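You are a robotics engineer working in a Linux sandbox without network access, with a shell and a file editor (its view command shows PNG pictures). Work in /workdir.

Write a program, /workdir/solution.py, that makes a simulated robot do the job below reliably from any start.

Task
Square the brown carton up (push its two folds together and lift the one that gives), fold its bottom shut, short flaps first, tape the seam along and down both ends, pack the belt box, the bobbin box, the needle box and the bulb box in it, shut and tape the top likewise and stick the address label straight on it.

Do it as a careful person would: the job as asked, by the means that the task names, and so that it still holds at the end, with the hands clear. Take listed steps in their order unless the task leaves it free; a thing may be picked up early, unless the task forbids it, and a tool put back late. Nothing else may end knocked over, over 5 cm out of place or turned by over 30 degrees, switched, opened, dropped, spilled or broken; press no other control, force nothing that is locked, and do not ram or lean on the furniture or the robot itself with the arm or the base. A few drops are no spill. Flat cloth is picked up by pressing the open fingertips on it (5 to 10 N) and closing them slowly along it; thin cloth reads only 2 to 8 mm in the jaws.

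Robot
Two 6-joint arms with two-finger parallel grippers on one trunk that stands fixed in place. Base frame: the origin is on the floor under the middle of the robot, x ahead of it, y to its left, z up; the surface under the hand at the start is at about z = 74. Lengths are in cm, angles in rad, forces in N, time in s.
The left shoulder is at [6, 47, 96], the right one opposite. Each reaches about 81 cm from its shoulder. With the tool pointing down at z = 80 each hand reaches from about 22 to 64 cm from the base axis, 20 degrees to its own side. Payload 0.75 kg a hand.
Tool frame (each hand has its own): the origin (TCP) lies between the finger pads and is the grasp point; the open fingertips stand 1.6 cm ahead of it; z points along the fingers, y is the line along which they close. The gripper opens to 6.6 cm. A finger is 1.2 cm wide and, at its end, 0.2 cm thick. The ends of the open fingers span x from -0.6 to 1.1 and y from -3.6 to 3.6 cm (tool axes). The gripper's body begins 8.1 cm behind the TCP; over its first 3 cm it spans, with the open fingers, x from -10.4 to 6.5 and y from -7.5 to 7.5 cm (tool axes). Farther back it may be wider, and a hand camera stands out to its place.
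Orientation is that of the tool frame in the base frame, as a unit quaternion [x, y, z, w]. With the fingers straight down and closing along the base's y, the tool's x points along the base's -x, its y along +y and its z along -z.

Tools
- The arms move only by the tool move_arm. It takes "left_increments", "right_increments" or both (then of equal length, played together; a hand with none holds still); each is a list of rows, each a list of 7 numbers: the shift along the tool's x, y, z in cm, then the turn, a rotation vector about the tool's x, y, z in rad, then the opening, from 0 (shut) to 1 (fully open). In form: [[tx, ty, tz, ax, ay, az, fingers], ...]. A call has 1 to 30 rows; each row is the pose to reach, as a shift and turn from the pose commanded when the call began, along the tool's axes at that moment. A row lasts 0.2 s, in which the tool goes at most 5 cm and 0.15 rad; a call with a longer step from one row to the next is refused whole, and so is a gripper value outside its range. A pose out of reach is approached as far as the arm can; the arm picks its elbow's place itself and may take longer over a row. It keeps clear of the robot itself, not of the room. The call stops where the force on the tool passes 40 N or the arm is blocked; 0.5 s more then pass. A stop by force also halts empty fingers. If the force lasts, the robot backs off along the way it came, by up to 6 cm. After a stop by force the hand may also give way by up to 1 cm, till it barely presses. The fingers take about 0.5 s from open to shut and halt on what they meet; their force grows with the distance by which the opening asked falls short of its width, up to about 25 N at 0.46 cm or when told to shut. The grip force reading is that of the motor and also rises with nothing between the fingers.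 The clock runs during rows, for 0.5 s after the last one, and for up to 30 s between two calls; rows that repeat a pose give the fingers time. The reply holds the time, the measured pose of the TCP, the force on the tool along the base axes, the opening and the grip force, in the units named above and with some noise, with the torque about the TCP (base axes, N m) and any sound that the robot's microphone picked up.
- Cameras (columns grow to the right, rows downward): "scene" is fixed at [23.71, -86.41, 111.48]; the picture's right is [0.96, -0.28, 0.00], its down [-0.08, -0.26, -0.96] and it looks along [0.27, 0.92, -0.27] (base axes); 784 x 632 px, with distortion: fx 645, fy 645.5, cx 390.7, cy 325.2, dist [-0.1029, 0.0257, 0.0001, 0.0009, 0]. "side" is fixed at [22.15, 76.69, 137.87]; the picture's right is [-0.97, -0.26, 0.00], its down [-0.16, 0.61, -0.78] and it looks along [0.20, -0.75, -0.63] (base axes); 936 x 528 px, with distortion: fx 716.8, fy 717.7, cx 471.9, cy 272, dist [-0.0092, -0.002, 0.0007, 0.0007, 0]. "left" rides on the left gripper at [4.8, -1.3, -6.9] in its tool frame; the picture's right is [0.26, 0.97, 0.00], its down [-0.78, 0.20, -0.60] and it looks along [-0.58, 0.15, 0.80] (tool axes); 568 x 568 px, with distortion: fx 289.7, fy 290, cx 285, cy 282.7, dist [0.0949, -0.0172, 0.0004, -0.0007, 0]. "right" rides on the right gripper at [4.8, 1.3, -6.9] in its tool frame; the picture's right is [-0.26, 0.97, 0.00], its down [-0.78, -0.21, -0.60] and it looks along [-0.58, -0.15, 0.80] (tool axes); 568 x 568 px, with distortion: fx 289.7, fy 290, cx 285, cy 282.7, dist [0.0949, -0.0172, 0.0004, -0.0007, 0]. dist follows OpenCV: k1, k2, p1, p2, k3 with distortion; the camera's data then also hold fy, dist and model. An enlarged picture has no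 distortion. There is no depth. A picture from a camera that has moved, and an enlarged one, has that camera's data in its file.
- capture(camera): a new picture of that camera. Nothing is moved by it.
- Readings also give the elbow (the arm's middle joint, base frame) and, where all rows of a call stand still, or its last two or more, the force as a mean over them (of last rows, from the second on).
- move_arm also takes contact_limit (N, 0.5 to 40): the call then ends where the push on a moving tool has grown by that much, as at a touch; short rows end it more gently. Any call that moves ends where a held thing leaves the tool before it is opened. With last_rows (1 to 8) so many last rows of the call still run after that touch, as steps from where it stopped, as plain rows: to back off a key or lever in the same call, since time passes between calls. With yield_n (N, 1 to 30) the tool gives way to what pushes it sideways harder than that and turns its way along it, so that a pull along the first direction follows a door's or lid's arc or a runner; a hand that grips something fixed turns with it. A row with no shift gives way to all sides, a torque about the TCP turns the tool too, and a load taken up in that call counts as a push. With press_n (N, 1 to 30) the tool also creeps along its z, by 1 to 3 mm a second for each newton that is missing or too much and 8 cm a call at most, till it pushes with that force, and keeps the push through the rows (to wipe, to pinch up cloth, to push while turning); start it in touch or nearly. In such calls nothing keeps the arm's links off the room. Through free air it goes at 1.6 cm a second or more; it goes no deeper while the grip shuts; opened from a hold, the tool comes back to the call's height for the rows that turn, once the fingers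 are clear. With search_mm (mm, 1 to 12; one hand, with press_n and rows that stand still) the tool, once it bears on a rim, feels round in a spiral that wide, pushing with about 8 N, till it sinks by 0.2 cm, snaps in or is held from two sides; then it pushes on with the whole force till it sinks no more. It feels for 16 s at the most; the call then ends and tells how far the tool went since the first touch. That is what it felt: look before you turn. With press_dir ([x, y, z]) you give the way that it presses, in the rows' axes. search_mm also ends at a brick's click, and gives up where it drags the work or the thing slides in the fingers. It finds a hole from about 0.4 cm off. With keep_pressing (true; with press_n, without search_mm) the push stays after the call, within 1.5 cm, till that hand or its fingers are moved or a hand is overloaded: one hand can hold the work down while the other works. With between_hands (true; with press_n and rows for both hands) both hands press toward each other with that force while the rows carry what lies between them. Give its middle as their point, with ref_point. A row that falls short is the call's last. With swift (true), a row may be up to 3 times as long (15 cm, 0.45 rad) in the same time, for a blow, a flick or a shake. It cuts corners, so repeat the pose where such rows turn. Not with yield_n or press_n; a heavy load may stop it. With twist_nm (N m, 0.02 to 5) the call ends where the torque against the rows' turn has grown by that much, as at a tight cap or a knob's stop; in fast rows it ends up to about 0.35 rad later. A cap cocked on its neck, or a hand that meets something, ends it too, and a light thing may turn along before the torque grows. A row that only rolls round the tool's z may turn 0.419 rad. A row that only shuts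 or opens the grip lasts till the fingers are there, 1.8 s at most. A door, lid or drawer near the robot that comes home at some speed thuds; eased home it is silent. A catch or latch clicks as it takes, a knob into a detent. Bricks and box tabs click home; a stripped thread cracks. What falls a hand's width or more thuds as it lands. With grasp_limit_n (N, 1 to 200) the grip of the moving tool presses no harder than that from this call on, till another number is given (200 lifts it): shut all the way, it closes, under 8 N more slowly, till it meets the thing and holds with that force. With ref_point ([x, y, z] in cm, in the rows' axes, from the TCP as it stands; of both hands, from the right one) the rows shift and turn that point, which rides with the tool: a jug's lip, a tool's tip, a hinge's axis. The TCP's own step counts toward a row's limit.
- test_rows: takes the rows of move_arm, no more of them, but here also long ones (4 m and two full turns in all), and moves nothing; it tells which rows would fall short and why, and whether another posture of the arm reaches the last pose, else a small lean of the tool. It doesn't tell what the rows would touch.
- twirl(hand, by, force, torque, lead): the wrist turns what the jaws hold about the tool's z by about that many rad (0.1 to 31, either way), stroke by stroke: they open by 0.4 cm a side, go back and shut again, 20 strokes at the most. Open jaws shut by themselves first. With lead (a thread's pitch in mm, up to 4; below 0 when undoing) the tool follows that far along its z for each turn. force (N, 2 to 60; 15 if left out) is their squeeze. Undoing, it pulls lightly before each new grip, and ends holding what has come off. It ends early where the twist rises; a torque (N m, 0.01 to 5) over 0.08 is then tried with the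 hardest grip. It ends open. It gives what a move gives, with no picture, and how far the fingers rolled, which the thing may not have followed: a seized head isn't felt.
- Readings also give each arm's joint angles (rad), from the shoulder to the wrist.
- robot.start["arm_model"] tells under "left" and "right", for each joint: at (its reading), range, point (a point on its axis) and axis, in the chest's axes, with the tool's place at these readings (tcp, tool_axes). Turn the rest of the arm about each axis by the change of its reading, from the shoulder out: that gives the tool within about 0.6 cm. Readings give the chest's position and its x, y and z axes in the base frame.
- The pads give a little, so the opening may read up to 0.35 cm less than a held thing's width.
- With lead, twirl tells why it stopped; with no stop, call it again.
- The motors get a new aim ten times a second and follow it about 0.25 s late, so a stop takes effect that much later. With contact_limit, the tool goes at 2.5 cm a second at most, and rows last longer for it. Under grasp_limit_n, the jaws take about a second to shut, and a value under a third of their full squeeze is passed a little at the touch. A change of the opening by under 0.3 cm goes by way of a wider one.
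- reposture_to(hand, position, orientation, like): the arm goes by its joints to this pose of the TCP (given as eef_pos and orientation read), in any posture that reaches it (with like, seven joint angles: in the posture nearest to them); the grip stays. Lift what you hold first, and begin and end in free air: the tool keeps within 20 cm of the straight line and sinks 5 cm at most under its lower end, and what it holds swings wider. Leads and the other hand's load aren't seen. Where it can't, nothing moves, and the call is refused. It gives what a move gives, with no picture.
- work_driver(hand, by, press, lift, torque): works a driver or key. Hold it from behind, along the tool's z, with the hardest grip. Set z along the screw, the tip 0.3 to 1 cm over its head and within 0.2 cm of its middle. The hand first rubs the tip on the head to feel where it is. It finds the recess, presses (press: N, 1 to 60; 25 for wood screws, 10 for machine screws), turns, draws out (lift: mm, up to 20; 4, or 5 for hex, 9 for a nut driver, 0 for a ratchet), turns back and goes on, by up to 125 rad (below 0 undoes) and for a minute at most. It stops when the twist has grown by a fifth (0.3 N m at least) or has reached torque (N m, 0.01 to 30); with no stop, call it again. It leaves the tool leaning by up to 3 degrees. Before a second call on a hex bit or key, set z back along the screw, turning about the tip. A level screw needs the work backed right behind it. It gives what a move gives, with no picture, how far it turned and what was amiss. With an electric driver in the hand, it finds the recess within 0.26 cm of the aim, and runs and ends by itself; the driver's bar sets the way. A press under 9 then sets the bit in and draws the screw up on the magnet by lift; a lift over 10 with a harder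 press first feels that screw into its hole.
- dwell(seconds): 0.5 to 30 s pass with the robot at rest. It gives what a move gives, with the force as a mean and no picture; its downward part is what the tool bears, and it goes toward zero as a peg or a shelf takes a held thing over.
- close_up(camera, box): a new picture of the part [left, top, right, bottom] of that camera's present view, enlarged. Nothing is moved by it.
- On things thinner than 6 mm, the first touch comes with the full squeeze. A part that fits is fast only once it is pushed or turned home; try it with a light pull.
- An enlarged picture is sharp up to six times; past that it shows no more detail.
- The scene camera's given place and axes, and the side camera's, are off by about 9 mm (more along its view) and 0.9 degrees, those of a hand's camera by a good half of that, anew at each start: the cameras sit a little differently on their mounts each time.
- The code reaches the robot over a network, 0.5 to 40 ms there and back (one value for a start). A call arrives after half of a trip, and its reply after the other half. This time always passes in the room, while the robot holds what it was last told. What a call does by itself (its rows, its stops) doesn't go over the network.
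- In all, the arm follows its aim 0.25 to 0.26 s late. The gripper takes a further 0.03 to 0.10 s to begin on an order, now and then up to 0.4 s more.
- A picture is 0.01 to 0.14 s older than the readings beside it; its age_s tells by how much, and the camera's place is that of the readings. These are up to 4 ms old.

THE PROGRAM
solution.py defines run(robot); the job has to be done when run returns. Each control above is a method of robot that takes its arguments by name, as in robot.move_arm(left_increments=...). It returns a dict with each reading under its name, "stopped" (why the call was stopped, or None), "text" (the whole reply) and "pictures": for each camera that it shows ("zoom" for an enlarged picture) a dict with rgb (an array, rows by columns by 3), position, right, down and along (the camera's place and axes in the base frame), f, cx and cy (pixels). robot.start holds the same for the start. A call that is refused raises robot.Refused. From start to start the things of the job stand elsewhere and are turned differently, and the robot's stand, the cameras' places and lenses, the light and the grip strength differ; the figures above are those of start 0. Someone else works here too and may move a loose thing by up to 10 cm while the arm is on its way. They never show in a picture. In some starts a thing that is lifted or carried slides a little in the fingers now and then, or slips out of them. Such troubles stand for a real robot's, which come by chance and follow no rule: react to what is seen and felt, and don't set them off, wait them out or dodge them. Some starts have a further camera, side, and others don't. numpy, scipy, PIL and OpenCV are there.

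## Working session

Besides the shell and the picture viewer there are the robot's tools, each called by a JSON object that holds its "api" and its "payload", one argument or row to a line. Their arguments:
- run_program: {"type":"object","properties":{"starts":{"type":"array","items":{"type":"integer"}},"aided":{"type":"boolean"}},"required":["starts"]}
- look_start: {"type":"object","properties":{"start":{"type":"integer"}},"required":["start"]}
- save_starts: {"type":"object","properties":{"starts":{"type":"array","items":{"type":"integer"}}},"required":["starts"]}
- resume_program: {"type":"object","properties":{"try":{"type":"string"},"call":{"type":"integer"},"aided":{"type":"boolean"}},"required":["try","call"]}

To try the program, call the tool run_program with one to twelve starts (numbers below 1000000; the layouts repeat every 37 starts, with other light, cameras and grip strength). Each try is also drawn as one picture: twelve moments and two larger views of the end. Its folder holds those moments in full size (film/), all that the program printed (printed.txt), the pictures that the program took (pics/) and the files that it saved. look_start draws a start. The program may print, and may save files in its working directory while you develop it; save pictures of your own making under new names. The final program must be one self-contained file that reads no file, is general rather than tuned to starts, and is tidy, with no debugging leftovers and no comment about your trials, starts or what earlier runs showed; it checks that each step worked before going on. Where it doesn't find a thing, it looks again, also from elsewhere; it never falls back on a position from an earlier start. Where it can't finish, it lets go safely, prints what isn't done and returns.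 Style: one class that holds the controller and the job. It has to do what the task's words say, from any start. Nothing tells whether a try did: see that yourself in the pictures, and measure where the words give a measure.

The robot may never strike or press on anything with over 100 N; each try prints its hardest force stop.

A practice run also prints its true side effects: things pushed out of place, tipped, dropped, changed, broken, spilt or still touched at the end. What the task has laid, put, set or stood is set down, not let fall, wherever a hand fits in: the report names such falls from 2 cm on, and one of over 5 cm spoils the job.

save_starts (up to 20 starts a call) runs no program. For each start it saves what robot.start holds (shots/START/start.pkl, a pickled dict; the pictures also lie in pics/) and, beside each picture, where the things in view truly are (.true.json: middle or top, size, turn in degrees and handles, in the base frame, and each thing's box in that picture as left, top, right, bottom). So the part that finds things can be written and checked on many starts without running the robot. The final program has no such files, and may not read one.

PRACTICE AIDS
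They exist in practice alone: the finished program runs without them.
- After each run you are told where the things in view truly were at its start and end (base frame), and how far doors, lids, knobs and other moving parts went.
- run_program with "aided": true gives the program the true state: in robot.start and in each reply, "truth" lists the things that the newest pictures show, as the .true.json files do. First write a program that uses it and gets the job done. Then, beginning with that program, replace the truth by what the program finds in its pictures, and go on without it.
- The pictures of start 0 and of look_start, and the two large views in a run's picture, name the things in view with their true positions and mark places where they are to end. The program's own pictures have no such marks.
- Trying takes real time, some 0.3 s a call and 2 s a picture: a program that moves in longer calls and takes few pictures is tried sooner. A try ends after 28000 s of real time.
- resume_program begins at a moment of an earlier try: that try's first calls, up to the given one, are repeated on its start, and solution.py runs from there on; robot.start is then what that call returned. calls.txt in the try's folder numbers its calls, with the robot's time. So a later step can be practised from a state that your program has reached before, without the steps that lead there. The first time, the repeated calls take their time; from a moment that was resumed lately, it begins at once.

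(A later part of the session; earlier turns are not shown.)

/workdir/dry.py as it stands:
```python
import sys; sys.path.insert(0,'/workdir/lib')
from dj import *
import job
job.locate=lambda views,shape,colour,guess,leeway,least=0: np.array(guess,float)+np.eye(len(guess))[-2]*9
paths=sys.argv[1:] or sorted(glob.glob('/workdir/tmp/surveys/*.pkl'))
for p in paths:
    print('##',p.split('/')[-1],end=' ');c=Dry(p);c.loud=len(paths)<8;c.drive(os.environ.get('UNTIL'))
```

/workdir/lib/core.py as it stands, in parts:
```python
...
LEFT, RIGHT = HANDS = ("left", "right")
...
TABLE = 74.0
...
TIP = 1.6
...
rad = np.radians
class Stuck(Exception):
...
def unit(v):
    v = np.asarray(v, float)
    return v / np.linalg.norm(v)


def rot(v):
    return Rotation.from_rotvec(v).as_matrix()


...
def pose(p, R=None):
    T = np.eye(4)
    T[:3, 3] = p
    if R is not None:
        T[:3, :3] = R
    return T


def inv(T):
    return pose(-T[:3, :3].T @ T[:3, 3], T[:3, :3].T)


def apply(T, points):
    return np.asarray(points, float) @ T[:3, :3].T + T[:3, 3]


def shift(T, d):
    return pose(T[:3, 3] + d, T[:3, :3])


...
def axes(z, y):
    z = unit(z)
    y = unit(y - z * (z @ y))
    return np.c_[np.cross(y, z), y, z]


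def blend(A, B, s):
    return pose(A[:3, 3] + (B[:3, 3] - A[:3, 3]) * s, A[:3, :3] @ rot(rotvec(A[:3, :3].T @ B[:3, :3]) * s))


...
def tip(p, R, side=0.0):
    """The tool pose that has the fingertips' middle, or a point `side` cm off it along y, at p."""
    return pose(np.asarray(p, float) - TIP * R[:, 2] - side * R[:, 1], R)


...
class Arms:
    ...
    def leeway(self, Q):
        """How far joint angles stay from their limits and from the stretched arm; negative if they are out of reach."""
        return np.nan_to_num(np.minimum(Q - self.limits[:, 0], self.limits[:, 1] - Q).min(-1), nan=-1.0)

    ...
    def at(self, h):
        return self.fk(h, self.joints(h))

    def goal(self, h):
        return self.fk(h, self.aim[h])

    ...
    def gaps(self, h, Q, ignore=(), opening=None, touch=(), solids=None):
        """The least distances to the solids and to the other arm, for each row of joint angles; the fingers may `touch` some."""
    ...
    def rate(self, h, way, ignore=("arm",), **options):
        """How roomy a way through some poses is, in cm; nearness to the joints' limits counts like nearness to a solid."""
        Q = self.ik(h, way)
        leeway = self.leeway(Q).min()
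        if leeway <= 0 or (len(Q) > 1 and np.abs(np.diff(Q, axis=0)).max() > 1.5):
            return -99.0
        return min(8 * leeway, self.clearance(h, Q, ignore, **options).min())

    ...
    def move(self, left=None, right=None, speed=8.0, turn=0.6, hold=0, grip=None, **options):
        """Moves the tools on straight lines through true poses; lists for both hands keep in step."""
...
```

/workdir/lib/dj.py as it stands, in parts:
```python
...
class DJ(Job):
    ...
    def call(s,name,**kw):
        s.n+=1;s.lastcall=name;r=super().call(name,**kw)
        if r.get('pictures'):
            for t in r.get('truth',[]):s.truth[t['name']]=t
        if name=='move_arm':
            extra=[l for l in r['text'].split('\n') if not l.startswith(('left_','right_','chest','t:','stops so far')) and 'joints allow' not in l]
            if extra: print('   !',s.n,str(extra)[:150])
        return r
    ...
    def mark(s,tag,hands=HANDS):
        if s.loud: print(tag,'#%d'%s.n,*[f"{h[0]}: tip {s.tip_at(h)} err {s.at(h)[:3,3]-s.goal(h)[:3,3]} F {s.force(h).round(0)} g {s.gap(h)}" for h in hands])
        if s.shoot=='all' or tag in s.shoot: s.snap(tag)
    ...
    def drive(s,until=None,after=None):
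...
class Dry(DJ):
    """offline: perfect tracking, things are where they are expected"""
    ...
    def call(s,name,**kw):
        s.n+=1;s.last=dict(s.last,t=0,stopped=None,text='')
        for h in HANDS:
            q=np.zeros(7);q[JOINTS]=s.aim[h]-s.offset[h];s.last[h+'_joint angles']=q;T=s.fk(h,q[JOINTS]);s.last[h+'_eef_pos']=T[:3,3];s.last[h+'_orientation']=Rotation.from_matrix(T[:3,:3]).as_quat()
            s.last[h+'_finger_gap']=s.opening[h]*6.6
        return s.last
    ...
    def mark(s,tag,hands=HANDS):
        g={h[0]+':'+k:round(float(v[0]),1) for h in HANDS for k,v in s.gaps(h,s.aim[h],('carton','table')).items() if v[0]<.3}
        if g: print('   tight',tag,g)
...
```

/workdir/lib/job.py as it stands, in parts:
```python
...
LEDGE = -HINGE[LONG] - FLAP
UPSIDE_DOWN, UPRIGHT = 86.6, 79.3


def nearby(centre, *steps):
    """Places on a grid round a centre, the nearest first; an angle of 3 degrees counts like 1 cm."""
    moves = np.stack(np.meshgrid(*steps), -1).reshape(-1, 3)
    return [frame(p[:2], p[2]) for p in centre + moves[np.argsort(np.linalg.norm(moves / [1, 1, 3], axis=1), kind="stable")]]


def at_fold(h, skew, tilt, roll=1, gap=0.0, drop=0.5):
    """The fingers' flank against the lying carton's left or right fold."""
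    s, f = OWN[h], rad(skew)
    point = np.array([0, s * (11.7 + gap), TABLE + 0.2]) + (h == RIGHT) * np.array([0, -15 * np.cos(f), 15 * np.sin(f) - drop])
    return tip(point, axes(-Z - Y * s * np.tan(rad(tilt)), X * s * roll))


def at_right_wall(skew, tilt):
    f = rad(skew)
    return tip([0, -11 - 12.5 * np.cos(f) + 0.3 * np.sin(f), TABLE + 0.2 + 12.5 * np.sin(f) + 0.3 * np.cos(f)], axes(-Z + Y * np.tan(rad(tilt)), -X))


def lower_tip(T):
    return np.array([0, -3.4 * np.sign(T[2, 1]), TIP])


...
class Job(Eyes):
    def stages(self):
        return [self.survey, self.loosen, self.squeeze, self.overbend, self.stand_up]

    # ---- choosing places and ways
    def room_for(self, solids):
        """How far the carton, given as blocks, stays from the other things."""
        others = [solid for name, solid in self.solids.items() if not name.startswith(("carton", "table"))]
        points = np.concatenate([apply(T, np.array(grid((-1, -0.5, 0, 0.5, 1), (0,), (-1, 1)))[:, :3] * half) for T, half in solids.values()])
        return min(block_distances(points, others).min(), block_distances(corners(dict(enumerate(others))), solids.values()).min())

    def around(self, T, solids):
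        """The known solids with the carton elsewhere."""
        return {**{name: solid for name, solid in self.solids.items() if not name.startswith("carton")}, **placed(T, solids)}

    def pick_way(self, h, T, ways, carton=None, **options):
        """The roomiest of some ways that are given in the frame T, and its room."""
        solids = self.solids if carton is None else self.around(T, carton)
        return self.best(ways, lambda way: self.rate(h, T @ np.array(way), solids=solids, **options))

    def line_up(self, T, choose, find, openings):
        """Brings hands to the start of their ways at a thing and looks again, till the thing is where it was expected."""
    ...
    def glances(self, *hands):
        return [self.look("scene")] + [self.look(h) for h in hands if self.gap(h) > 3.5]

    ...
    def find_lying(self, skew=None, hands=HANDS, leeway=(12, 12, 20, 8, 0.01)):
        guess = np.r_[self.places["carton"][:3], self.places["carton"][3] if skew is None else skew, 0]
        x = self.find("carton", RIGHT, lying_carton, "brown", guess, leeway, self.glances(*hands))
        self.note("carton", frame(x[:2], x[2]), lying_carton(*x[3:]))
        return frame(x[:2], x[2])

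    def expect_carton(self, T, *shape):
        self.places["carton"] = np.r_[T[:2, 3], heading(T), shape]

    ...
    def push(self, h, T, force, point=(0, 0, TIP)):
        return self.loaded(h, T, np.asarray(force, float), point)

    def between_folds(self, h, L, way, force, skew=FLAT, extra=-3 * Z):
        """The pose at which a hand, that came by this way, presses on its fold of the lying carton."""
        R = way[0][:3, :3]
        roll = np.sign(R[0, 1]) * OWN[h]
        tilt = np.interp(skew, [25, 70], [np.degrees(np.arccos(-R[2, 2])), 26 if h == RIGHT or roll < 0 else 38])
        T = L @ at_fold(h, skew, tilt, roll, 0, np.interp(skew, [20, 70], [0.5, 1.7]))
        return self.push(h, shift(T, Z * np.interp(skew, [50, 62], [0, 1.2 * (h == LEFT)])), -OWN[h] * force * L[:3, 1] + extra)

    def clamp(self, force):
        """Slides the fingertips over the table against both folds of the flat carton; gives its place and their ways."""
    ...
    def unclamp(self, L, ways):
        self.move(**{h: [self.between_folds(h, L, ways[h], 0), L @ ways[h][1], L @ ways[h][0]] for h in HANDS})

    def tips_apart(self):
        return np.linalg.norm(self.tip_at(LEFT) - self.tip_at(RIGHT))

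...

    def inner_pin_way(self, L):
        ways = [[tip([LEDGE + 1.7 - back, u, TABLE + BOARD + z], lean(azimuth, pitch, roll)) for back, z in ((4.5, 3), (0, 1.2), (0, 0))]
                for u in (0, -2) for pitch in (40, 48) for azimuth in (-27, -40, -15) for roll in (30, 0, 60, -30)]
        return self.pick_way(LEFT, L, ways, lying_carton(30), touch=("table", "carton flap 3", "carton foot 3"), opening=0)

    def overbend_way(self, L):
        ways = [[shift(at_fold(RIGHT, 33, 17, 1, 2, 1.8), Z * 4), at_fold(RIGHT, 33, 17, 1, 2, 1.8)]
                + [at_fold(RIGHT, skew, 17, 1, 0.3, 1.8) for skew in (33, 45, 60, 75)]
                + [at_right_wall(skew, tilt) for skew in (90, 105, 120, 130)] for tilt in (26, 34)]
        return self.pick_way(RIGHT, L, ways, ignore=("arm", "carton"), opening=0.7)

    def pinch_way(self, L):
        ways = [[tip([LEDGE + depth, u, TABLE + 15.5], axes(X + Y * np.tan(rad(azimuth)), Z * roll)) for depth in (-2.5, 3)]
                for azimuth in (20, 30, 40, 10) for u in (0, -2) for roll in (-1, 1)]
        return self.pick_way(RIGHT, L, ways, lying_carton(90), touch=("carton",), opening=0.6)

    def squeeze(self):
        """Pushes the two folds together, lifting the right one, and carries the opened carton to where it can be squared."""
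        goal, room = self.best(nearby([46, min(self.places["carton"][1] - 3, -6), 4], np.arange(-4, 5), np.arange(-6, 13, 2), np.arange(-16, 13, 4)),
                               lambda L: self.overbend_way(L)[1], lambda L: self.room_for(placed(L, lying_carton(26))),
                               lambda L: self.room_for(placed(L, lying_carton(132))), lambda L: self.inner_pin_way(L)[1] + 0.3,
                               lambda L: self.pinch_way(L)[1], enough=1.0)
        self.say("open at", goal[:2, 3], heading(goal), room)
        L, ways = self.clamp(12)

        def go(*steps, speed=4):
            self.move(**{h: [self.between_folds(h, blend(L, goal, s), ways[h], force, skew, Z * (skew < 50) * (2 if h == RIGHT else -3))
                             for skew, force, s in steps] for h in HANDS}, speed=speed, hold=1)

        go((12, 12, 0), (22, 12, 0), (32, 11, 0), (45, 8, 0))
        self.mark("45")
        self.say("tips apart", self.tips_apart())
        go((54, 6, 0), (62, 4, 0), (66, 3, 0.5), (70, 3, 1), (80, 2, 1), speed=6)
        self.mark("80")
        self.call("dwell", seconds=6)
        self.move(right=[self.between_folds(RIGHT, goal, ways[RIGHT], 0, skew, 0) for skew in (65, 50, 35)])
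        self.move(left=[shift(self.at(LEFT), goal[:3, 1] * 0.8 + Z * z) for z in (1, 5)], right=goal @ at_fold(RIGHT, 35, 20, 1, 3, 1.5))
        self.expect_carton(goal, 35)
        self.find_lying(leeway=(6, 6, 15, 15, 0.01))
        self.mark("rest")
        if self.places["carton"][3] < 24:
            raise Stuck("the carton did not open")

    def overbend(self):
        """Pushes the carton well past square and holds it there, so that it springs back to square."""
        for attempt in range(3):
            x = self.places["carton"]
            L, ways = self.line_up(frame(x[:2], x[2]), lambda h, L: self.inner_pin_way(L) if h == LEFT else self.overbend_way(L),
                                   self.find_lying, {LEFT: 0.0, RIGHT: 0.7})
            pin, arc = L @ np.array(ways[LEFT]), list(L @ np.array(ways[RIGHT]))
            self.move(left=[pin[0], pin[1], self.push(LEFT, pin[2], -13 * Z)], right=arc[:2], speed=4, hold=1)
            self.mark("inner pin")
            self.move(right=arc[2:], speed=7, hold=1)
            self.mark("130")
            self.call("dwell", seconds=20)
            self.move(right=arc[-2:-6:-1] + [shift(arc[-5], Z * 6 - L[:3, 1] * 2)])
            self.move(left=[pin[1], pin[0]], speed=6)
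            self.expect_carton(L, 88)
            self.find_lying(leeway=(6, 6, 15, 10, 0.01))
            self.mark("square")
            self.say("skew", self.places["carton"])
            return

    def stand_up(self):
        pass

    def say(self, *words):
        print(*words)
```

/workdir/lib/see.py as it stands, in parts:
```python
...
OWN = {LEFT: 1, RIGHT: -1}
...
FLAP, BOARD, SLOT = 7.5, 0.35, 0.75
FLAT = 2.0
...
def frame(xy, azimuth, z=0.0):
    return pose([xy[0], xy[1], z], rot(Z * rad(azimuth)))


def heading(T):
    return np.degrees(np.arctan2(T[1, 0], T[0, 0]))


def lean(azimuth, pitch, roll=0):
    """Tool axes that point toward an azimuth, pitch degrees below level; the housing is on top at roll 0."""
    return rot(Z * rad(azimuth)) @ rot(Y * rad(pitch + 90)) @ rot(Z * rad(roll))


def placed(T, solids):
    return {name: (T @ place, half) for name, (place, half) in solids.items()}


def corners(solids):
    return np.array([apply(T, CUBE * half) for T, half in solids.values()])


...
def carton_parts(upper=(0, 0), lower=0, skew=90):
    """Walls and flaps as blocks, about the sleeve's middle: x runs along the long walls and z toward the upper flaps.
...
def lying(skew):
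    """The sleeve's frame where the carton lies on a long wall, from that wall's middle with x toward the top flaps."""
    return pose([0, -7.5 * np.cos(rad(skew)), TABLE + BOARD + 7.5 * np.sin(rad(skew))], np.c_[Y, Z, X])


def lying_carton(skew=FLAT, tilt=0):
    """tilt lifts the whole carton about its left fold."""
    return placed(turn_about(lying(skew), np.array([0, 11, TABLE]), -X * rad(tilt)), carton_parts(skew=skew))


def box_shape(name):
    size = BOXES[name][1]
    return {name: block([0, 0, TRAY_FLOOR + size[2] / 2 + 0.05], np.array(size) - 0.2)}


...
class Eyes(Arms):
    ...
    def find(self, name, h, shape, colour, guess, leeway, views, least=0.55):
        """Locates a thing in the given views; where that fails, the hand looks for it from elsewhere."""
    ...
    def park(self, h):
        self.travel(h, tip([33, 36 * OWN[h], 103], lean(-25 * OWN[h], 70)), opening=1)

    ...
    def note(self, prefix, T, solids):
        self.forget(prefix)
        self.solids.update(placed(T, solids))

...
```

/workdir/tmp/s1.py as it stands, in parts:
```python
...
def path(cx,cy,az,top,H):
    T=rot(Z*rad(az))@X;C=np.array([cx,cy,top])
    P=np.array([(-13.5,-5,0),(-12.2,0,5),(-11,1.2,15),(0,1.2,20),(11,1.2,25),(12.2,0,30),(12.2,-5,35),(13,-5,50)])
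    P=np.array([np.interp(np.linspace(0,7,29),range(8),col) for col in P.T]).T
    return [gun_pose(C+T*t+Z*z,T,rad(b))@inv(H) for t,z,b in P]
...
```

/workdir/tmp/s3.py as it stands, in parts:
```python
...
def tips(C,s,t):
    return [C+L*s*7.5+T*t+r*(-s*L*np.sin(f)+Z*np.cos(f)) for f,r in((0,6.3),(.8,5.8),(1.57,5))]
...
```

```bash
cd /workdir; python - <<'E'
s=open('lib/job.py').read()
s=s.replace('''def at_right_wall(skew, tilt):
    f = rad(skew)
    return tip([0, -11 - 12.5 * np.cos(f) + 0.3 * np.sin(f), TABLE + 0.2 + 12.5 * np.sin(f) + 0.3 * np.cos(f)], axes(-Z + Y * np.tan(rad(tilt)), -X))
''','''def at_right_wall(skew, tilt):
    """The fingers against the top of the lying carton's right wall: with their flank while it overhangs, then with their tips."""
    f, reach = rad(skew), np.interp(skew, [75, 90], [15, 13])
    point = [-3.3, -11 - reach * np.cos(f), TABLE + 0.2 + reach * np.sin(f)]
    if skew < 85:
        return tip(point - Y * 1.0 - Z * 1.8, axes(-Z + Y * np.tan(rad(17)), -X))
    return tip(point - Y * 0.3 * np.sin(f) - Z * 0.3 * np.cos(f), axes(-Z + Y * np.tan(rad(tilt)), -X))
''')
a=s.index("    def inner_pin_way");b=s.index("    def pinch_way")
s=s[:a]+'''    def inner_pin_way(self, L):
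        ways = [[tip([LEDGE + 1.3 - back, u, TABLE + BOARD + z], lean(azimuth, pitch, roll)) for back, z in ((4, 3), (0, 1.3), (0, 0))]
                for pitch in (35, 40, 30, 46) for u in (-1, -4) for azimuth in (-27, -40, -12) for roll in (30, 0, 55, -30)]
        sweep = {f"{name} {skew}": part for skew in (28, 50, 70, 90, 110, 132) for name, part in lying_carton(skew).items()
                 if "foot" in name and name != "carton foot 3"}
        return self.pick_way(LEFT, L, ways, sweep, touch=("table",), opening=0)

    def overbend_way(self, L, start=33):
        ways = [[shift(at_right_wall(start, tilt), d) for d in (Z * 4 - Y * 2, -Y * 2)]
                + [at_right_wall(max(skew, start), tilt) for skew in (33, 45, 60, 75, 90, 105, 120, 130)] for tilt in (26, 34)]
        return self.pick_way(RIGHT, L, ways, ignore=("arm", "carton"), opening=0.4)

'''+s[b:]
a=s.index("    def overbend(self");b=s.index("    def stand_up")
s=s[:a]+'''    def overbend(self):
        """Pushes the carton well past square and holds it there, so that it springs back to square."""
        for attempt in range(4):
            x = self.places["carton"]
            L, ways = self.line_up(frame(x[:2], x[2]), lambda h, L: self.inner_pin_way(L) if h == LEFT else self.overbend_way(L, x[3]),
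                                   self.find_lying, {LEFT: 0.0, RIGHT: 0.4})
            pin, arc = L @ np.array(ways[LEFT]), list(L @ np.array(ways[RIGHT]))
            self.move(left=[pin[0], pin[1], self.push(LEFT, pin[2], -13 * Z)], right=arc[:2], speed=4, hold=1)
            self.mark("inner pin")
            if self.move(right=arc[2:], speed=7, hold=1):
                self.mark("130")
                self.call("dwell", seconds=20)
                self.move(right=[L @ at_right_wall(skew, 26) for skew in (120, 105, 90)])
            self.move(right=[shift(self.goal(RIGHT), d) for d in (-L[:3, 1] * 3, Z * 6 - L[:3, 1] * 4)])
            self.move(left=[pin[1], pin[0]], speed=6)
            self.expect_carton(L, 88)
            self.find_lying(leeway=(6, 6, 15, 10, 0.01))
            self.mark("square")
            self.say("skew", self.places["carton"])
            if self.places["carton"][3] > 85.5:
                return
        raise Stuck("the carton does not stay square")

'''+s[b:]
open('lib/job.py','w').write(s)
E
cat > tmp/t1.py <<'E'
import sys;sys.path.insert(0,'/workdir/lib')
from dj import *
c=Dry('/workdir/runs/072_start3/squeeze.pkl')
for p in ((49.9,-3.8,4),(46,-6,4),(44,-6,4),(43,-8,-4),(43,-8,10),(44,4,0)):
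    L=frame(p[:2],p[2]);t=time.time();w,r=c.inner_pin_way(L);R=w[0][:3,:3]
    print(p,round(r,2),'az',np.degrees(np.arctan2(R[1,2],R[0,2])).round(),'pitch',np.degrees(np.arcsin(-R[2,2])).round(),'u',apply(w[2],[0,0,TIP])[1].round(),'x',R[:,0],round(c.overbend_way(L)[1],2),round(time.time()-t,2))
E
python tmp/t1.py
```

```text
(49.9, -3.8, 4) 0.41 az -12.0 pitch 40.0 u -1.0 x [-0.4  0.6 -0.7] 1.5 0.1
(46, -6, 4) -0.01 az -12.0 pitch 46.0 u -1.0 x [-0.7  0.1 -0.7] 1.5 0.1
(44, -6, 4) -0.4 az -40.0 pitch 46.0 u -4.0 x [-0.6  0.5 -0.7] 1.5 0.1
(43, -8, -4) -0.95 az -40.0 pitch 46.0 u -1.0 x [-0.6  0.5 -0.7] 1.5 0.11
(43, -8, 10) -1.25 az -40.0 pitch 46.0 u -4.0 x [-0.6  0.5 -0.7] 1.5 0.07
(44, 4, 0) -0.35 az -40.0 pitch 46.0 u -1.0 x [-0.6  0.5 -0.7] 1.5 0.1
```

```bash
cd /workdir; cat > tmp/t1.py <<'E'
import sys;sys.path.insert(0,'/workdir/lib')
from dj import *
c=Dry('/workdir/runs/072_start3/squeeze.pkl')
sweep = {f"{name} {skew}": part for skew in (28, 40, 50, 60, 70, 80, 90, 110, 132) for name, part in lying_carton(skew).items() if "foot" in name and name != "carton foot 3"}
for p in ((49.9,-3.8,4),(45,-6,0),(42,-8,0)):
  L=frame(p[:2],p[2]);res=[]
  for back in (2.5,4):
   for pitch in (25,30,35,40,46,55):
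    for az in (0,-12,-27,-40,-55):
     for u in (2,-1,-4):
      for roll in (-60,-30,0,30,60,90,120,150,180):
        way=L@np.array([tip([LEDGE + 1.3 - b, u, TABLE + BOARD + z], lean(az, pitch, roll)) for b, z in ((back, 3), (0, 1.3), (0, 0))])
        Q=c.ik(LEFT,way)
        if c.leeway(Q).min()<.1: continue
        g={k:v.min() for k,v in c.gaps(LEFT,Q,('arm',),0,('table',),c.around(L,sweep)).items()}
        k=sorted(g,key=g.get)[:2];res.append((round(g[k[0]],2),back,pitch,az,u,roll,k[0],k[1],round(g[k[1]],2)))
  print(p);[print('  ',r) for r in sorted(res)[::-1][:8]]
E
python tmp/t1.py
```

```text
(49.9, -3.8, 4)
   (np.float64(0.2), 2.5, 46, -12, -1, 120, 'carton foot 1 50', 'carton foot 0 50', np.float64(0.24))
   (np.float64(0.19), 4, 40, -12, 2, 90, 'carton foot 0 28', 'carton foot 1 132', np.float64(0.19))
   (np.float64(0.19), 2.5, 40, -12, 2, 90, 'carton foot 0 28', 'carton foot 1 132', np.float64(0.19))
   (np.float64(0.15), 4, 40, -27, -4, 90, 'carton foot 1 50', 'table', np.float64(0.2))
   (np.float64(0.15), 2.5, 40, -27, -4, 90, 'carton foot 1 50', 'table', np.float64(0.2))
   (np.float64(0.14), 4, 46, 0, 2, 60, 'carton foot 1 132', 'carton foot 0 60', np.float64(0.29))
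   (np.float64(0.14), 2.5, 46, 0, 2, 60, 'carton foot 1 132', 'carton foot 0 60', np.float64(0.29))
   (np.float64(0.03), 4, 40, -12, 2, 60, 'carton foot 1 132', 'carton foot 0 28', np.float64(0.38))
(45, -6, 0)
   (np.float64(-0.01), 2.5, 46, 0, 2, 0, 'carton foot 1 90', 'carton foot 1 80', np.float64(0.02))
   (np.float64(-0.05), 2.5, 40, -27, 2, 0, 'carton foot 1 90', 'carton foot 1 80', np.float64(0.08))
   (np.float64(-0.05), 2.5, 40, -27, -1, 0, 'carton foot 1 90', 'carton foot 1 60', np.float64(0.05))
   (np.float64(-0.05), 2.5, 40, -27, -4, 0, 'carton foot 1 90', 'carton foot 1 60', np.float64(0.05))
   (np.float64(-0.1), 4, 40, -40, 2, 0, 'carton foot 0 28', 'carton foot 1 90', np.float64(-0.05))
   (np.float64(-0.1), 2.5, 46, -12, 2, 30, 'carton foot 1 90', 'carton foot 0 70', np.float64(-0.09))
   (np.float64(-0.1), 2.5, 40, -40, 2, 0, 'carton foot 0 28', 'carton foot 1 90', np.float64(-0.05))
   (np.float64(-0.11), 4, 55, -40, 2, -60, 'carton foot 0 28', 'carton foot 0 40', np.float64(-0.1))
(42, -8, 0)
   (np.float64(-0.23), 4, 55, -55, -4, 0, 'carton foot 1 132', 'carton foot 1 60', np.float64(-0.18))
   (np.float64(-0.23), 2.5, 55, -55, -4, 0, 'carton foot 1 132', 'carton foot 1 60', np.float64(-0.18))
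   (np.float64(-0.23), 2.5, 55, -55, -4, -30, 'carton foot 1 132', 'carton foot 1 60', np.float64(-0.18))
   (np.float64(-0.23), 2.5, 55, -55, -4, -60, 'carton foot 1 132', 'carton foot 1 60', np.float64(-0.18))
   (np.float64(-0.24), 2.5, 55, -55, -4, 30, 'platform', 'carton foot 1 132', np.float64(-0.23))
   (np.float64(-0.28), 2.5, 55, -40, 2, -30, 'platform', 'carton foot 0 28', np.float64(-0.16))
   (np.float64(-0.28), 2.5, 55, -40, -1, -30, 'platform', 'carton foot 1 70', np.float64(-0.16))
   (np.float64(-0.28), 2.5, 55, -40, -4, -30, 'platform', 'carton foot 0 50', np.float64(-0.16))
```

```bash
cd /workdir
cp lib/job.py lib/job_v2.py
python - <<'E'
s=open('lib/see.py').read()
s=s.replace('''def box_shape(name):''','''def standing_carton(skew=90, upper=(0, 0), lower=0):
    """About the sleeve's middle; below a skew of 90 the sharp corners are at +x, +y and opposite."""
    return carton_parts(upper, lower, 180 - skew)


def box_shape(name):''')
open('lib/see.py','w').write(s)
s=open('lib/job.py').read()
a=s.index("def at_right_wall");b=s.index("def lower_tip")
s=s[:a]+s[b:]
a=s.index("    def inner_pin_way")
s=s[:a]+'''    def squeeze(self):
        """Pushes the two folds together and lifts the right one; tells whether the carton opened."""
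        L, ways = self.clamp(12)

        def go(*steps):
            self.move(**{h: [self.between_folds(h, L, ways[h], force, skew, Z * (skew < 50) * (2 if h == RIGHT else -3))
                             for skew, force in steps] for h in HANDS}, speed=4, hold=1)

        go((12, 12), (22, 12), (32, 11), (45, 8))
        self.mark("45")
        self.say("tips apart", self.tips_apart())
        if not 33 < self.tips_apart() < 36.3:
            go((30, 8), (15, 8), (FLAT, 4))
            self.unclamp(L, ways)
            self.find_lying(leeway=(8, 8, 20, 12, 0.01))
            return False
        go((54, 6), (62, 4), (70, 3), (82, 2))
        self.mark("80")
        self.call("dwell", seconds=20)
        self.move(right=[self.between_folds(RIGHT, L, ways[RIGHT], 0, skew, 0) for skew in (70, 55, 40)])
        self.move(left=[shift(self.at(LEFT), L[:3, 1] * 0.8 + Z * z) for z in (1, 5)], right=L @ at_fold(RIGHT, 45, 22, 1, 4, 0))
        self.find_lying(40, leeway=(6, 6, 15, 15, 0.01))
        self.mark("rest")
        return self.places["carton"][3] > 27

    # ---- the standing carton

    def carton(self):
        return frame(self.places["carton"][:2], self.places["carton"][2], self.level)

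    def find_standing(self, K=None, upper=(0, 0), skew=90, doubt=2, reach=12):
        """Looks for the standing carton near a pose; doubt is how many degrees its skew may be off."""
        def shape(skew, *upper):
            return placed(pose(Z * self.level), standing_carton(skew, upper, self.feet))

        K = self.carton() if K is None else K
        x = self.find("carton", RIGHT, shape, "brown", np.r_[K[:2, 3], heading(K), skew, np.resize(upper, 4)],
                      (reach, reach, 20, doubt, 8, 8, 8, 8), self.glances(*HANDS))
        self.note("carton", frame(x[:2], x[2]), shape(*x[3:]))
        self.say("standing", x)
        return self.carton()

    def tipping_way(self, h, L, K, skew):
        """A hand pinches the lying carton's upper flap and tips the carton up into the pose K."""
        parts, way = carton_parts(skew=skew), []
        for s in np.linspace(0, 1, 7):
            T = blend(L @ lying(skew), K @ pose(np.zeros(3), rot(X * np.pi)), s)
            way.append(shift(T, Z * (TABLE + 0.4 * np.sin(s * np.pi) - 0.3 * s - corners(placed(T, parts))[..., 2].min())))

        def grip(u, azimuth, pitch, roll, depth=3):
            return tip([u, 7.5 * np.sin(rad(skew)) + BOARD / 2, LEDGE + depth], axes([np.tan(rad(azimuth)), -np.tan(rad(pitch)), 1], Y * roll))

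        ways = [[way[0] @ grip(u, azimuth, pitch, roll, -2.5)] + [T @ grip(u, azimuth, pitch * (1 - k / 6), roll) for k, T in enumerate(way)]
                for pitch in (8, 16) for azimuth in -OWN[h] * np.array([15, 25, 5]) for u in (0, -3) for roll in (OWN[h], -OWN[h])]
        best, room = self.best(ways, lambda way: self.rate(h, way, ("arm", "carton"), opening=0.6),
                               lambda way: self.rate(h, way[:2], touch=("carton",), opening=0.6, solids=self.around(L, lying_carton(skew))))
        return list(inv(L) @ np.array(best)), room

    def stand_up(self):
        """Tips the opened carton onto its top flaps."""
        x = self.places["carton"]
        L, skew = frame(x[:2], x[2]), x[3]
        places = nearby([39, (L @ lying(skew))[1, 3], 90], np.arange(-2, 5, 2), np.arange(-4, 7, 2), np.arange(-10, 11, 10))
        (K, h), room = self.best([(shift(K, Z * UPSIDE_DOWN), h) for K in places for h in HANDS],
                                 lambda o: self.room_for(placed(o[0], standing_carton(skew))) - 0.5,
                                 lambda o: min(self.bend_way(h, o[0], skew)[1] for h in HANDS),
                                 lambda o: self.tipping_way(o[1], L, o[0], skew)[1])
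        self.say("stand at", K[:2, 3], heading(K), h, room)
        self.park(HANDS[h == LEFT])
        L, ways = self.line_up(L, lambda h, L: self.tipping_way(h, L, K, skew), self.find_lying, {h: 0.6})
        way = list(L @ np.array(ways[h]))
        self.move(**{h: way[:2]}, speed=5)
        self.move(grip={h: 0}, hold=2, grasp_limit_n=200)
        self.mark("pinch")
        self.move(**{h: way[2:]}, turn=0.5)
        self.mark("stood")
        self.move(grip={h: 0.6}, hold=1)
        self.move(**{h: shift(way[-1], Z * 6)})
        self.find_standing(K, skew=skew + 5, doubt=10)

    def bend_grips(self, h, K, skew, slant, roll, lift=0):
        """A pinch on a long flap, near the corner that is sharp at first."""
        s, f = OWN[h], rad(skew)
        return K @ tip([s * (6.3 + 7.5 * np.cos(f)), s * (7.5 * np.sin(f) + BOARD / 2), -LEDGE - 3.2 + lift],
                       axes(-Z - X * s * np.tan(rad(slant)), Y * roll))

    def bend_way(self, h, K, skew, goal=None):
        """From above the flap down to it, and on till the carton is bent far past square at the goal."""
        goal = K if goal is None else goal
        path = [(K, skew, 4.5), (K, skew, 0)] + [(blend(K, goal, s), skew + (BENT - skew) * s, 0) for s in (0.2, 0.4, 0.6, 0.8, 1) if goal is not K]
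        ways = [[inv(K) @ self.bend_grips(h, T, f, slant, roll, lift) for T, f, lift in path]
                for slant in (25, 33, 40) for roll in (-OWN[h], OWN[h])]
        return self.pick_way(h, K, ways, ignore=("arm", "carton"), opening=0.5)

    def square_up(self):
        """Pinches both long flaps and pushes the folds on, far past square, so that the carton springs back to square."""
        for attempt in range(4):
            K, skew = self.carton(), self.places["carton"][3]
            if skew > 86:
                return
            goal, room = self.best([shift(T, Z * self.level) for T in nearby([38, -3, 70], np.arange(-3, 7, 3), np.arange(-18, 13, 3), np.arange(-20, 41, 10))],
                                   lambda T: min(self.room_for(placed(blend(K, T, s), standing_carton(skew + (BENT - skew) * s))) for s in (0.5, 1)) - 0.5,
                                   lambda T: self.bend_way(LEFT, K, skew, T)[1], lambda T: self.bend_way(RIGHT, K, skew, T)[1])
            self.say("bend at", goal[:2, 3], heading(goal), room)
            K, ways = self.line_up(K, lambda h, K: self.bend_way(h, K, skew, goal), lambda: self.find_standing(skew=skew, doubt=4), {LEFT: 0.55, RIGHT: 0.55})
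            ways = {h: list(K @ np.array(way)) for h, way in ways.items()}
            self.move(**{h: ways[h][:2] for h in HANDS}, speed=6)
            self.move(grip={LEFT: 0, RIGHT: 0}, hold=2, grasp_limit_n=200)
            self.mark("pinched")
            tips = {h: [apply(T, [0, 0, TIP]) for T in ways[h][1:]] for h in HANDS}
            toward = [unit(a - b) for a, b in zip(tips[LEFT], tips[RIGHT])]
            pushes = {h: [self.push(h, T, -OWN[h] * u * force) for T, u, force in zip(ways[h][1:], toward, (0, 2, 3.5, 5, 7, 10))] for h in HANDS}
            self.move(**{h: pushes[h][1:] for h in HANDS}, speed=5, hold=2)
            self.mark("bent")
            self.say("tips apart", self.tips_apart(), np.linalg.norm(tips[LEFT][-1] - tips[RIGHT][-1]))
            self.call("dwell", seconds=20)
            grips = {h: inv(self.bend_grips(h, goal, BENT, 0, 1)) @ ways[h][-1] for h in HANDS}
            back = {h: [self.bend_grips(h, goal, f, 0, 1) @ grips[h] for f in (120, 105, 90)] for h in HANDS}
            self.move(**back, speed=6, hold=1)
            self.move(grip={LEFT: 0.55, RIGHT: 0.55}, hold=1)
            self.move(**{h: shift(back[h][-1], Z * 5) for h in HANDS})
            self.find_standing(goal, skew=88, doubt=8)
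            self.mark("square")
        raise Stuck("the carton does not stay square")

    def say(self, *words):
        print(*words)
'''
s=s.replace("UPSIDE_DOWN, UPRIGHT = 86.6, 79.3","UPSIDE_DOWN, UPRIGHT = 86.6, 79.3\nBENT = 133")
s=s.replace('''    def stages(self):
        return [self.survey, self.loosen, self.squeeze, self.overbend, self.stand_up]
''','''    level, feet = UPSIDE_DOWN, 0

    def stages(self):
        return [self.survey, self.loosen, self.squeeze, self.stand_up, self.square_up]
''')
open('lib/job.py','w').write(s)
E
python dry.py runs/072_start3/squeeze.pkl
```

```text
## squeeze.pkl    stand at [ 39.  -10.5] 90.0 right 0.8
   standing [ 39.  -10.5  90.   39.7   0.    0.    0.    0. ]
   bend at [38. -3.] 70.0 1.5
   standing [ 39.  -10.5  90.   39.7   0.    0.    0.    0. ]
   tight bent {'l:arm': -0.3, 'r:arm': -0.3}
   tips apart 35.0 11.6
   standing [38. -3. 70. 88.  0.  0.  0.  0.]
real 4s
```

```bash
cd /workdir; cat > solution.py <<'E'
import sys; sys.path.insert(0,'/workdir/lib')
from dj import *
def run(robot):
    c=DJ(robot);c.shoot=('pinch','stood','pinched','bent','square');c.drive('square_up')
E
```

```text
(no output)
```

{"api": "resume_program", "payload": {
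  "try": "072_start3",
  "call": 103,
  "aided": true
}}

```text
start 3: the program ran to its end; ended at 277 s after 51 calls; force stops 0; side effects: none; picture: runs/073_start3/film.png
truly, at the start (base frame, cm): brown carton middle [49.9, 3.3, 74.2], turned -92.0 degrees; belt box middle [59.5, 30.8, 75.9], turned -90.0 degrees; brown carton inside top [45.4, 3.5, 81.8], turned -92.0 degrees; bobbin box middle [51.0, 30.7, 75.8], turned -95.0 degrees; needle box middle [41.2, 35.8, 75.6], turned -4.0 degrees; bulb box middle [40.8, 27.3, 76.1], turned 1.0 degrees; address label middle [71.2, -20.6, 81.5], turned -88.0 degrees; brown carton back bottom flap middle [40.6, -11.4, 75.1], turned to 0.0 degrees (shut 90.0, open 0.0); brown carton right bottom flap middle [40.9, -14.9, 74.4], turned to -0.0 degrees (shut 90.0, open 0.0); brown carton front bottom flap middle [41.0, 3.6, 74.2], turned to 0.0 degrees (shut 90.0, open 0.0); brown carton back wall middle [49.5, -11.6, 75.1], turned to 178.0 degrees (shut 90.0, open 0.0); brown carton left bottom flap middle [41.5, 7.1, 74.8], turned to 0.0 degrees (shut 90.0, open 0.0); brown carton right wall middle [49.4, -15.2, 74.4], turned to 2.0 degrees (shut 90.0, open 0.0); brown carton left wall middle [50.0, 6.8, 74.8], turned to 2.0 degrees (shut 90.0, open 0.0); brown carton back top flap middle [58.3, -11.9, 75.1], turned to 0.0 degrees (shut 90.0, open 0.0); brown carton right top flap middle [57.8, -15.4, 74.4], turned to -0.0 degrees (shut 90.0, open 0.0)
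truly, at the end (base frame, cm): brown carton middle [32.2, -0.8, 86.6], turned -110.0 degrees; belt box middle [59.5, 30.8, 75.9], turned -90.0 degrees; brown carton inside top [39.4, -3.4, 91.1], turned -110.0 degrees; bobbin box middle [51.0, 30.7, 75.8], turned -95.0 degrees; needle box middle [41.2, 35.8, 75.6], turned -4.0 degrees; bulb box middle [40.8, 27.3, 76.1], turned 1.0 degrees; address label middle [71.2, -20.6, 81.5], turned -88.0 degrees; brown carton front bottom flap middle [32.2, -0.7, 95.5], turned to -0.5 degrees (shut 90.0, open 0.0); brown carton back bottom flap middle [46.7, -5.8, 95.5], turned to 0.5 degrees (shut 90.0, open 0.0); brown carton left bottom flap middle [43.3, 7.3, 95.1], turned to -1.4 degrees (shut 90.0, open 0.0); brown carton right bottom flap middle [35.6, -13.9, 95.1], turned to -1.4 degrees (shut 90.0, open 0.0); brown carton back wall middle [46.7, -5.8, 86.6], turned to 89.2 degrees (shut 90.0, open 0.0); brown carton left wall middle [43.3, 7.2, 86.6], turned to 90.8 degrees (shut 90.0, open 0.0); brown carton right wall middle [35.6, -13.8, 86.6], turned to 90.8 degrees (shut 90.0, open 0.0); brown carton front top flap middle [32.3, -0.8, 77.8], turned to 1.9 degrees (shut 90.0, open 0.0); brown carton left top flap middle [43.3, 7.3, 78.2], turned to -1.4 degrees (shut 90.0, open 0.0)
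truly, parts that move: brown carton back bottom flap turns from 90 (shut) to 0 (open) degrees: 0 at the start, -8.6 to 4 on the way, 0.5 at the end; brown carton right bottom flap turns from 90 (shut) to 0 (open) degrees: -0 at the start, -3.2 to -0 on the way, -1.4 at the end; brown carton front bottom flap turns from 90 (shut) to 0 (open) degrees: 0 at the start, -0.6 to 4.1 on the way, -0.5 at the end; brown carton back wall turns from 90 (shut) to 0 (open) degrees: 178 at the start, 45 to 178 on the way, 89.2 at the end; brown carton left bottom flap turns from 90 (shut) to 0 (open) degrees: 0 at the start, -1.5 to 0.5 on the way, -1.4 at the end; brown carton right wall turns from 90 (shut) to 0 (open) degrees: 2 at the start, 2 to 135 on the way, 90.8 at the end; brown carton left wall turns from 90 (shut) to 0 (open) degrees: 2 at the start, 2 to 135 on the way, 90.8 at the end; brown carton back top flap turns from 90 (shut) to 0 (open) degrees: 0 at the start, 0 to 0.7 on the way, 0.5 at the end
resume /workdir/runs/072_start3/squeeze.pkl 0.1
   stand at [ 39.  -10.5] 90.0 right 0.83
pinch #113 l: tip [ 32.7  36.3 103.2] err [-0.3  0.3  0.2] F [ 4. -2.  2.] g 6.6 r: tip [ 39.9 -13.9  83.1] err [ 0.   0.3 -0. ] F [-3. -3.  4.] g 0.28
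   T pinch [49.5, -2.9, 74.8]y-85.0t3 bbf:-9 rw:26
stood #115 l: tip [ 32.7  36.3 103.2] err [-0.3  0.3  0.1] F [ 4. -2.  2.] g 6.6 r: tip [ 43.4 -14.   96.6] err [ 0.5 -0.4  0.7] F [-7. -8.  5.] g 0.24
   T stood [43.0, -2.0, 86.6]y-91.0t86 bbf:-2 rw:6
   standing [ 47.6 -10.6  86.8  28.   -9.2  13.1   2.4  -4.1]
== stand_up #122 t225
   bend at [38. -3.] 70.0 1.5
   standing [46.  -9.  86.5 23.2  2.4  3.3  0.1 -3.2]
   standing [46.7 -9.7 85.7 25.5  3.9  0.1 -1.2  4.5]
pinched #142 l: tip [44.   3.2 96.6] err [ 0.1 -0.2  0.6] F [ 3. -2.  6.] g 0.23 r: tip [ 49.3 -22.6  96.3] err [-0.1  0.2  0.3] F [-3. -0.  5.] g 0.24
   T pinched [44.2, -2.1, 86.6]y-94.0t90 rbf:-3 rw:27
bent #144 l: tip [34.1 -1.2 96.6] err [-2.4 -1.2  0. ] F [-17.  12.  -0.] g 0.28 r: tip [43.2 -6.1 96.5] err [ 3.5 -2.5  0.5] F [ -1. -14.  -3.] g 0.28
   T bent [32.4, -6.2, 86.7]y-111.0t90 bbf:3 fbf:3 rw:135
   tips apart 10.36 11.57
   standing [38.8 -3.5 69.7 89.3 -1.4 -2.3  1.2  1.6]
square #152 l: tip [ 33.9   4.9 100.6] err [ 0.1 -0.1 -0.4] F [-0. -0. -6.] g 3.62 r: tip [ 43.7 -12.4 101. ] err [-0.1 -0.2  0. ] F [-2.  0. -6.] g 3.64
   T square [32.2, -0.8, 86.6]y-110.0t90 ftf:2 rw:91
== square_up #154 t277
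real 117s
```

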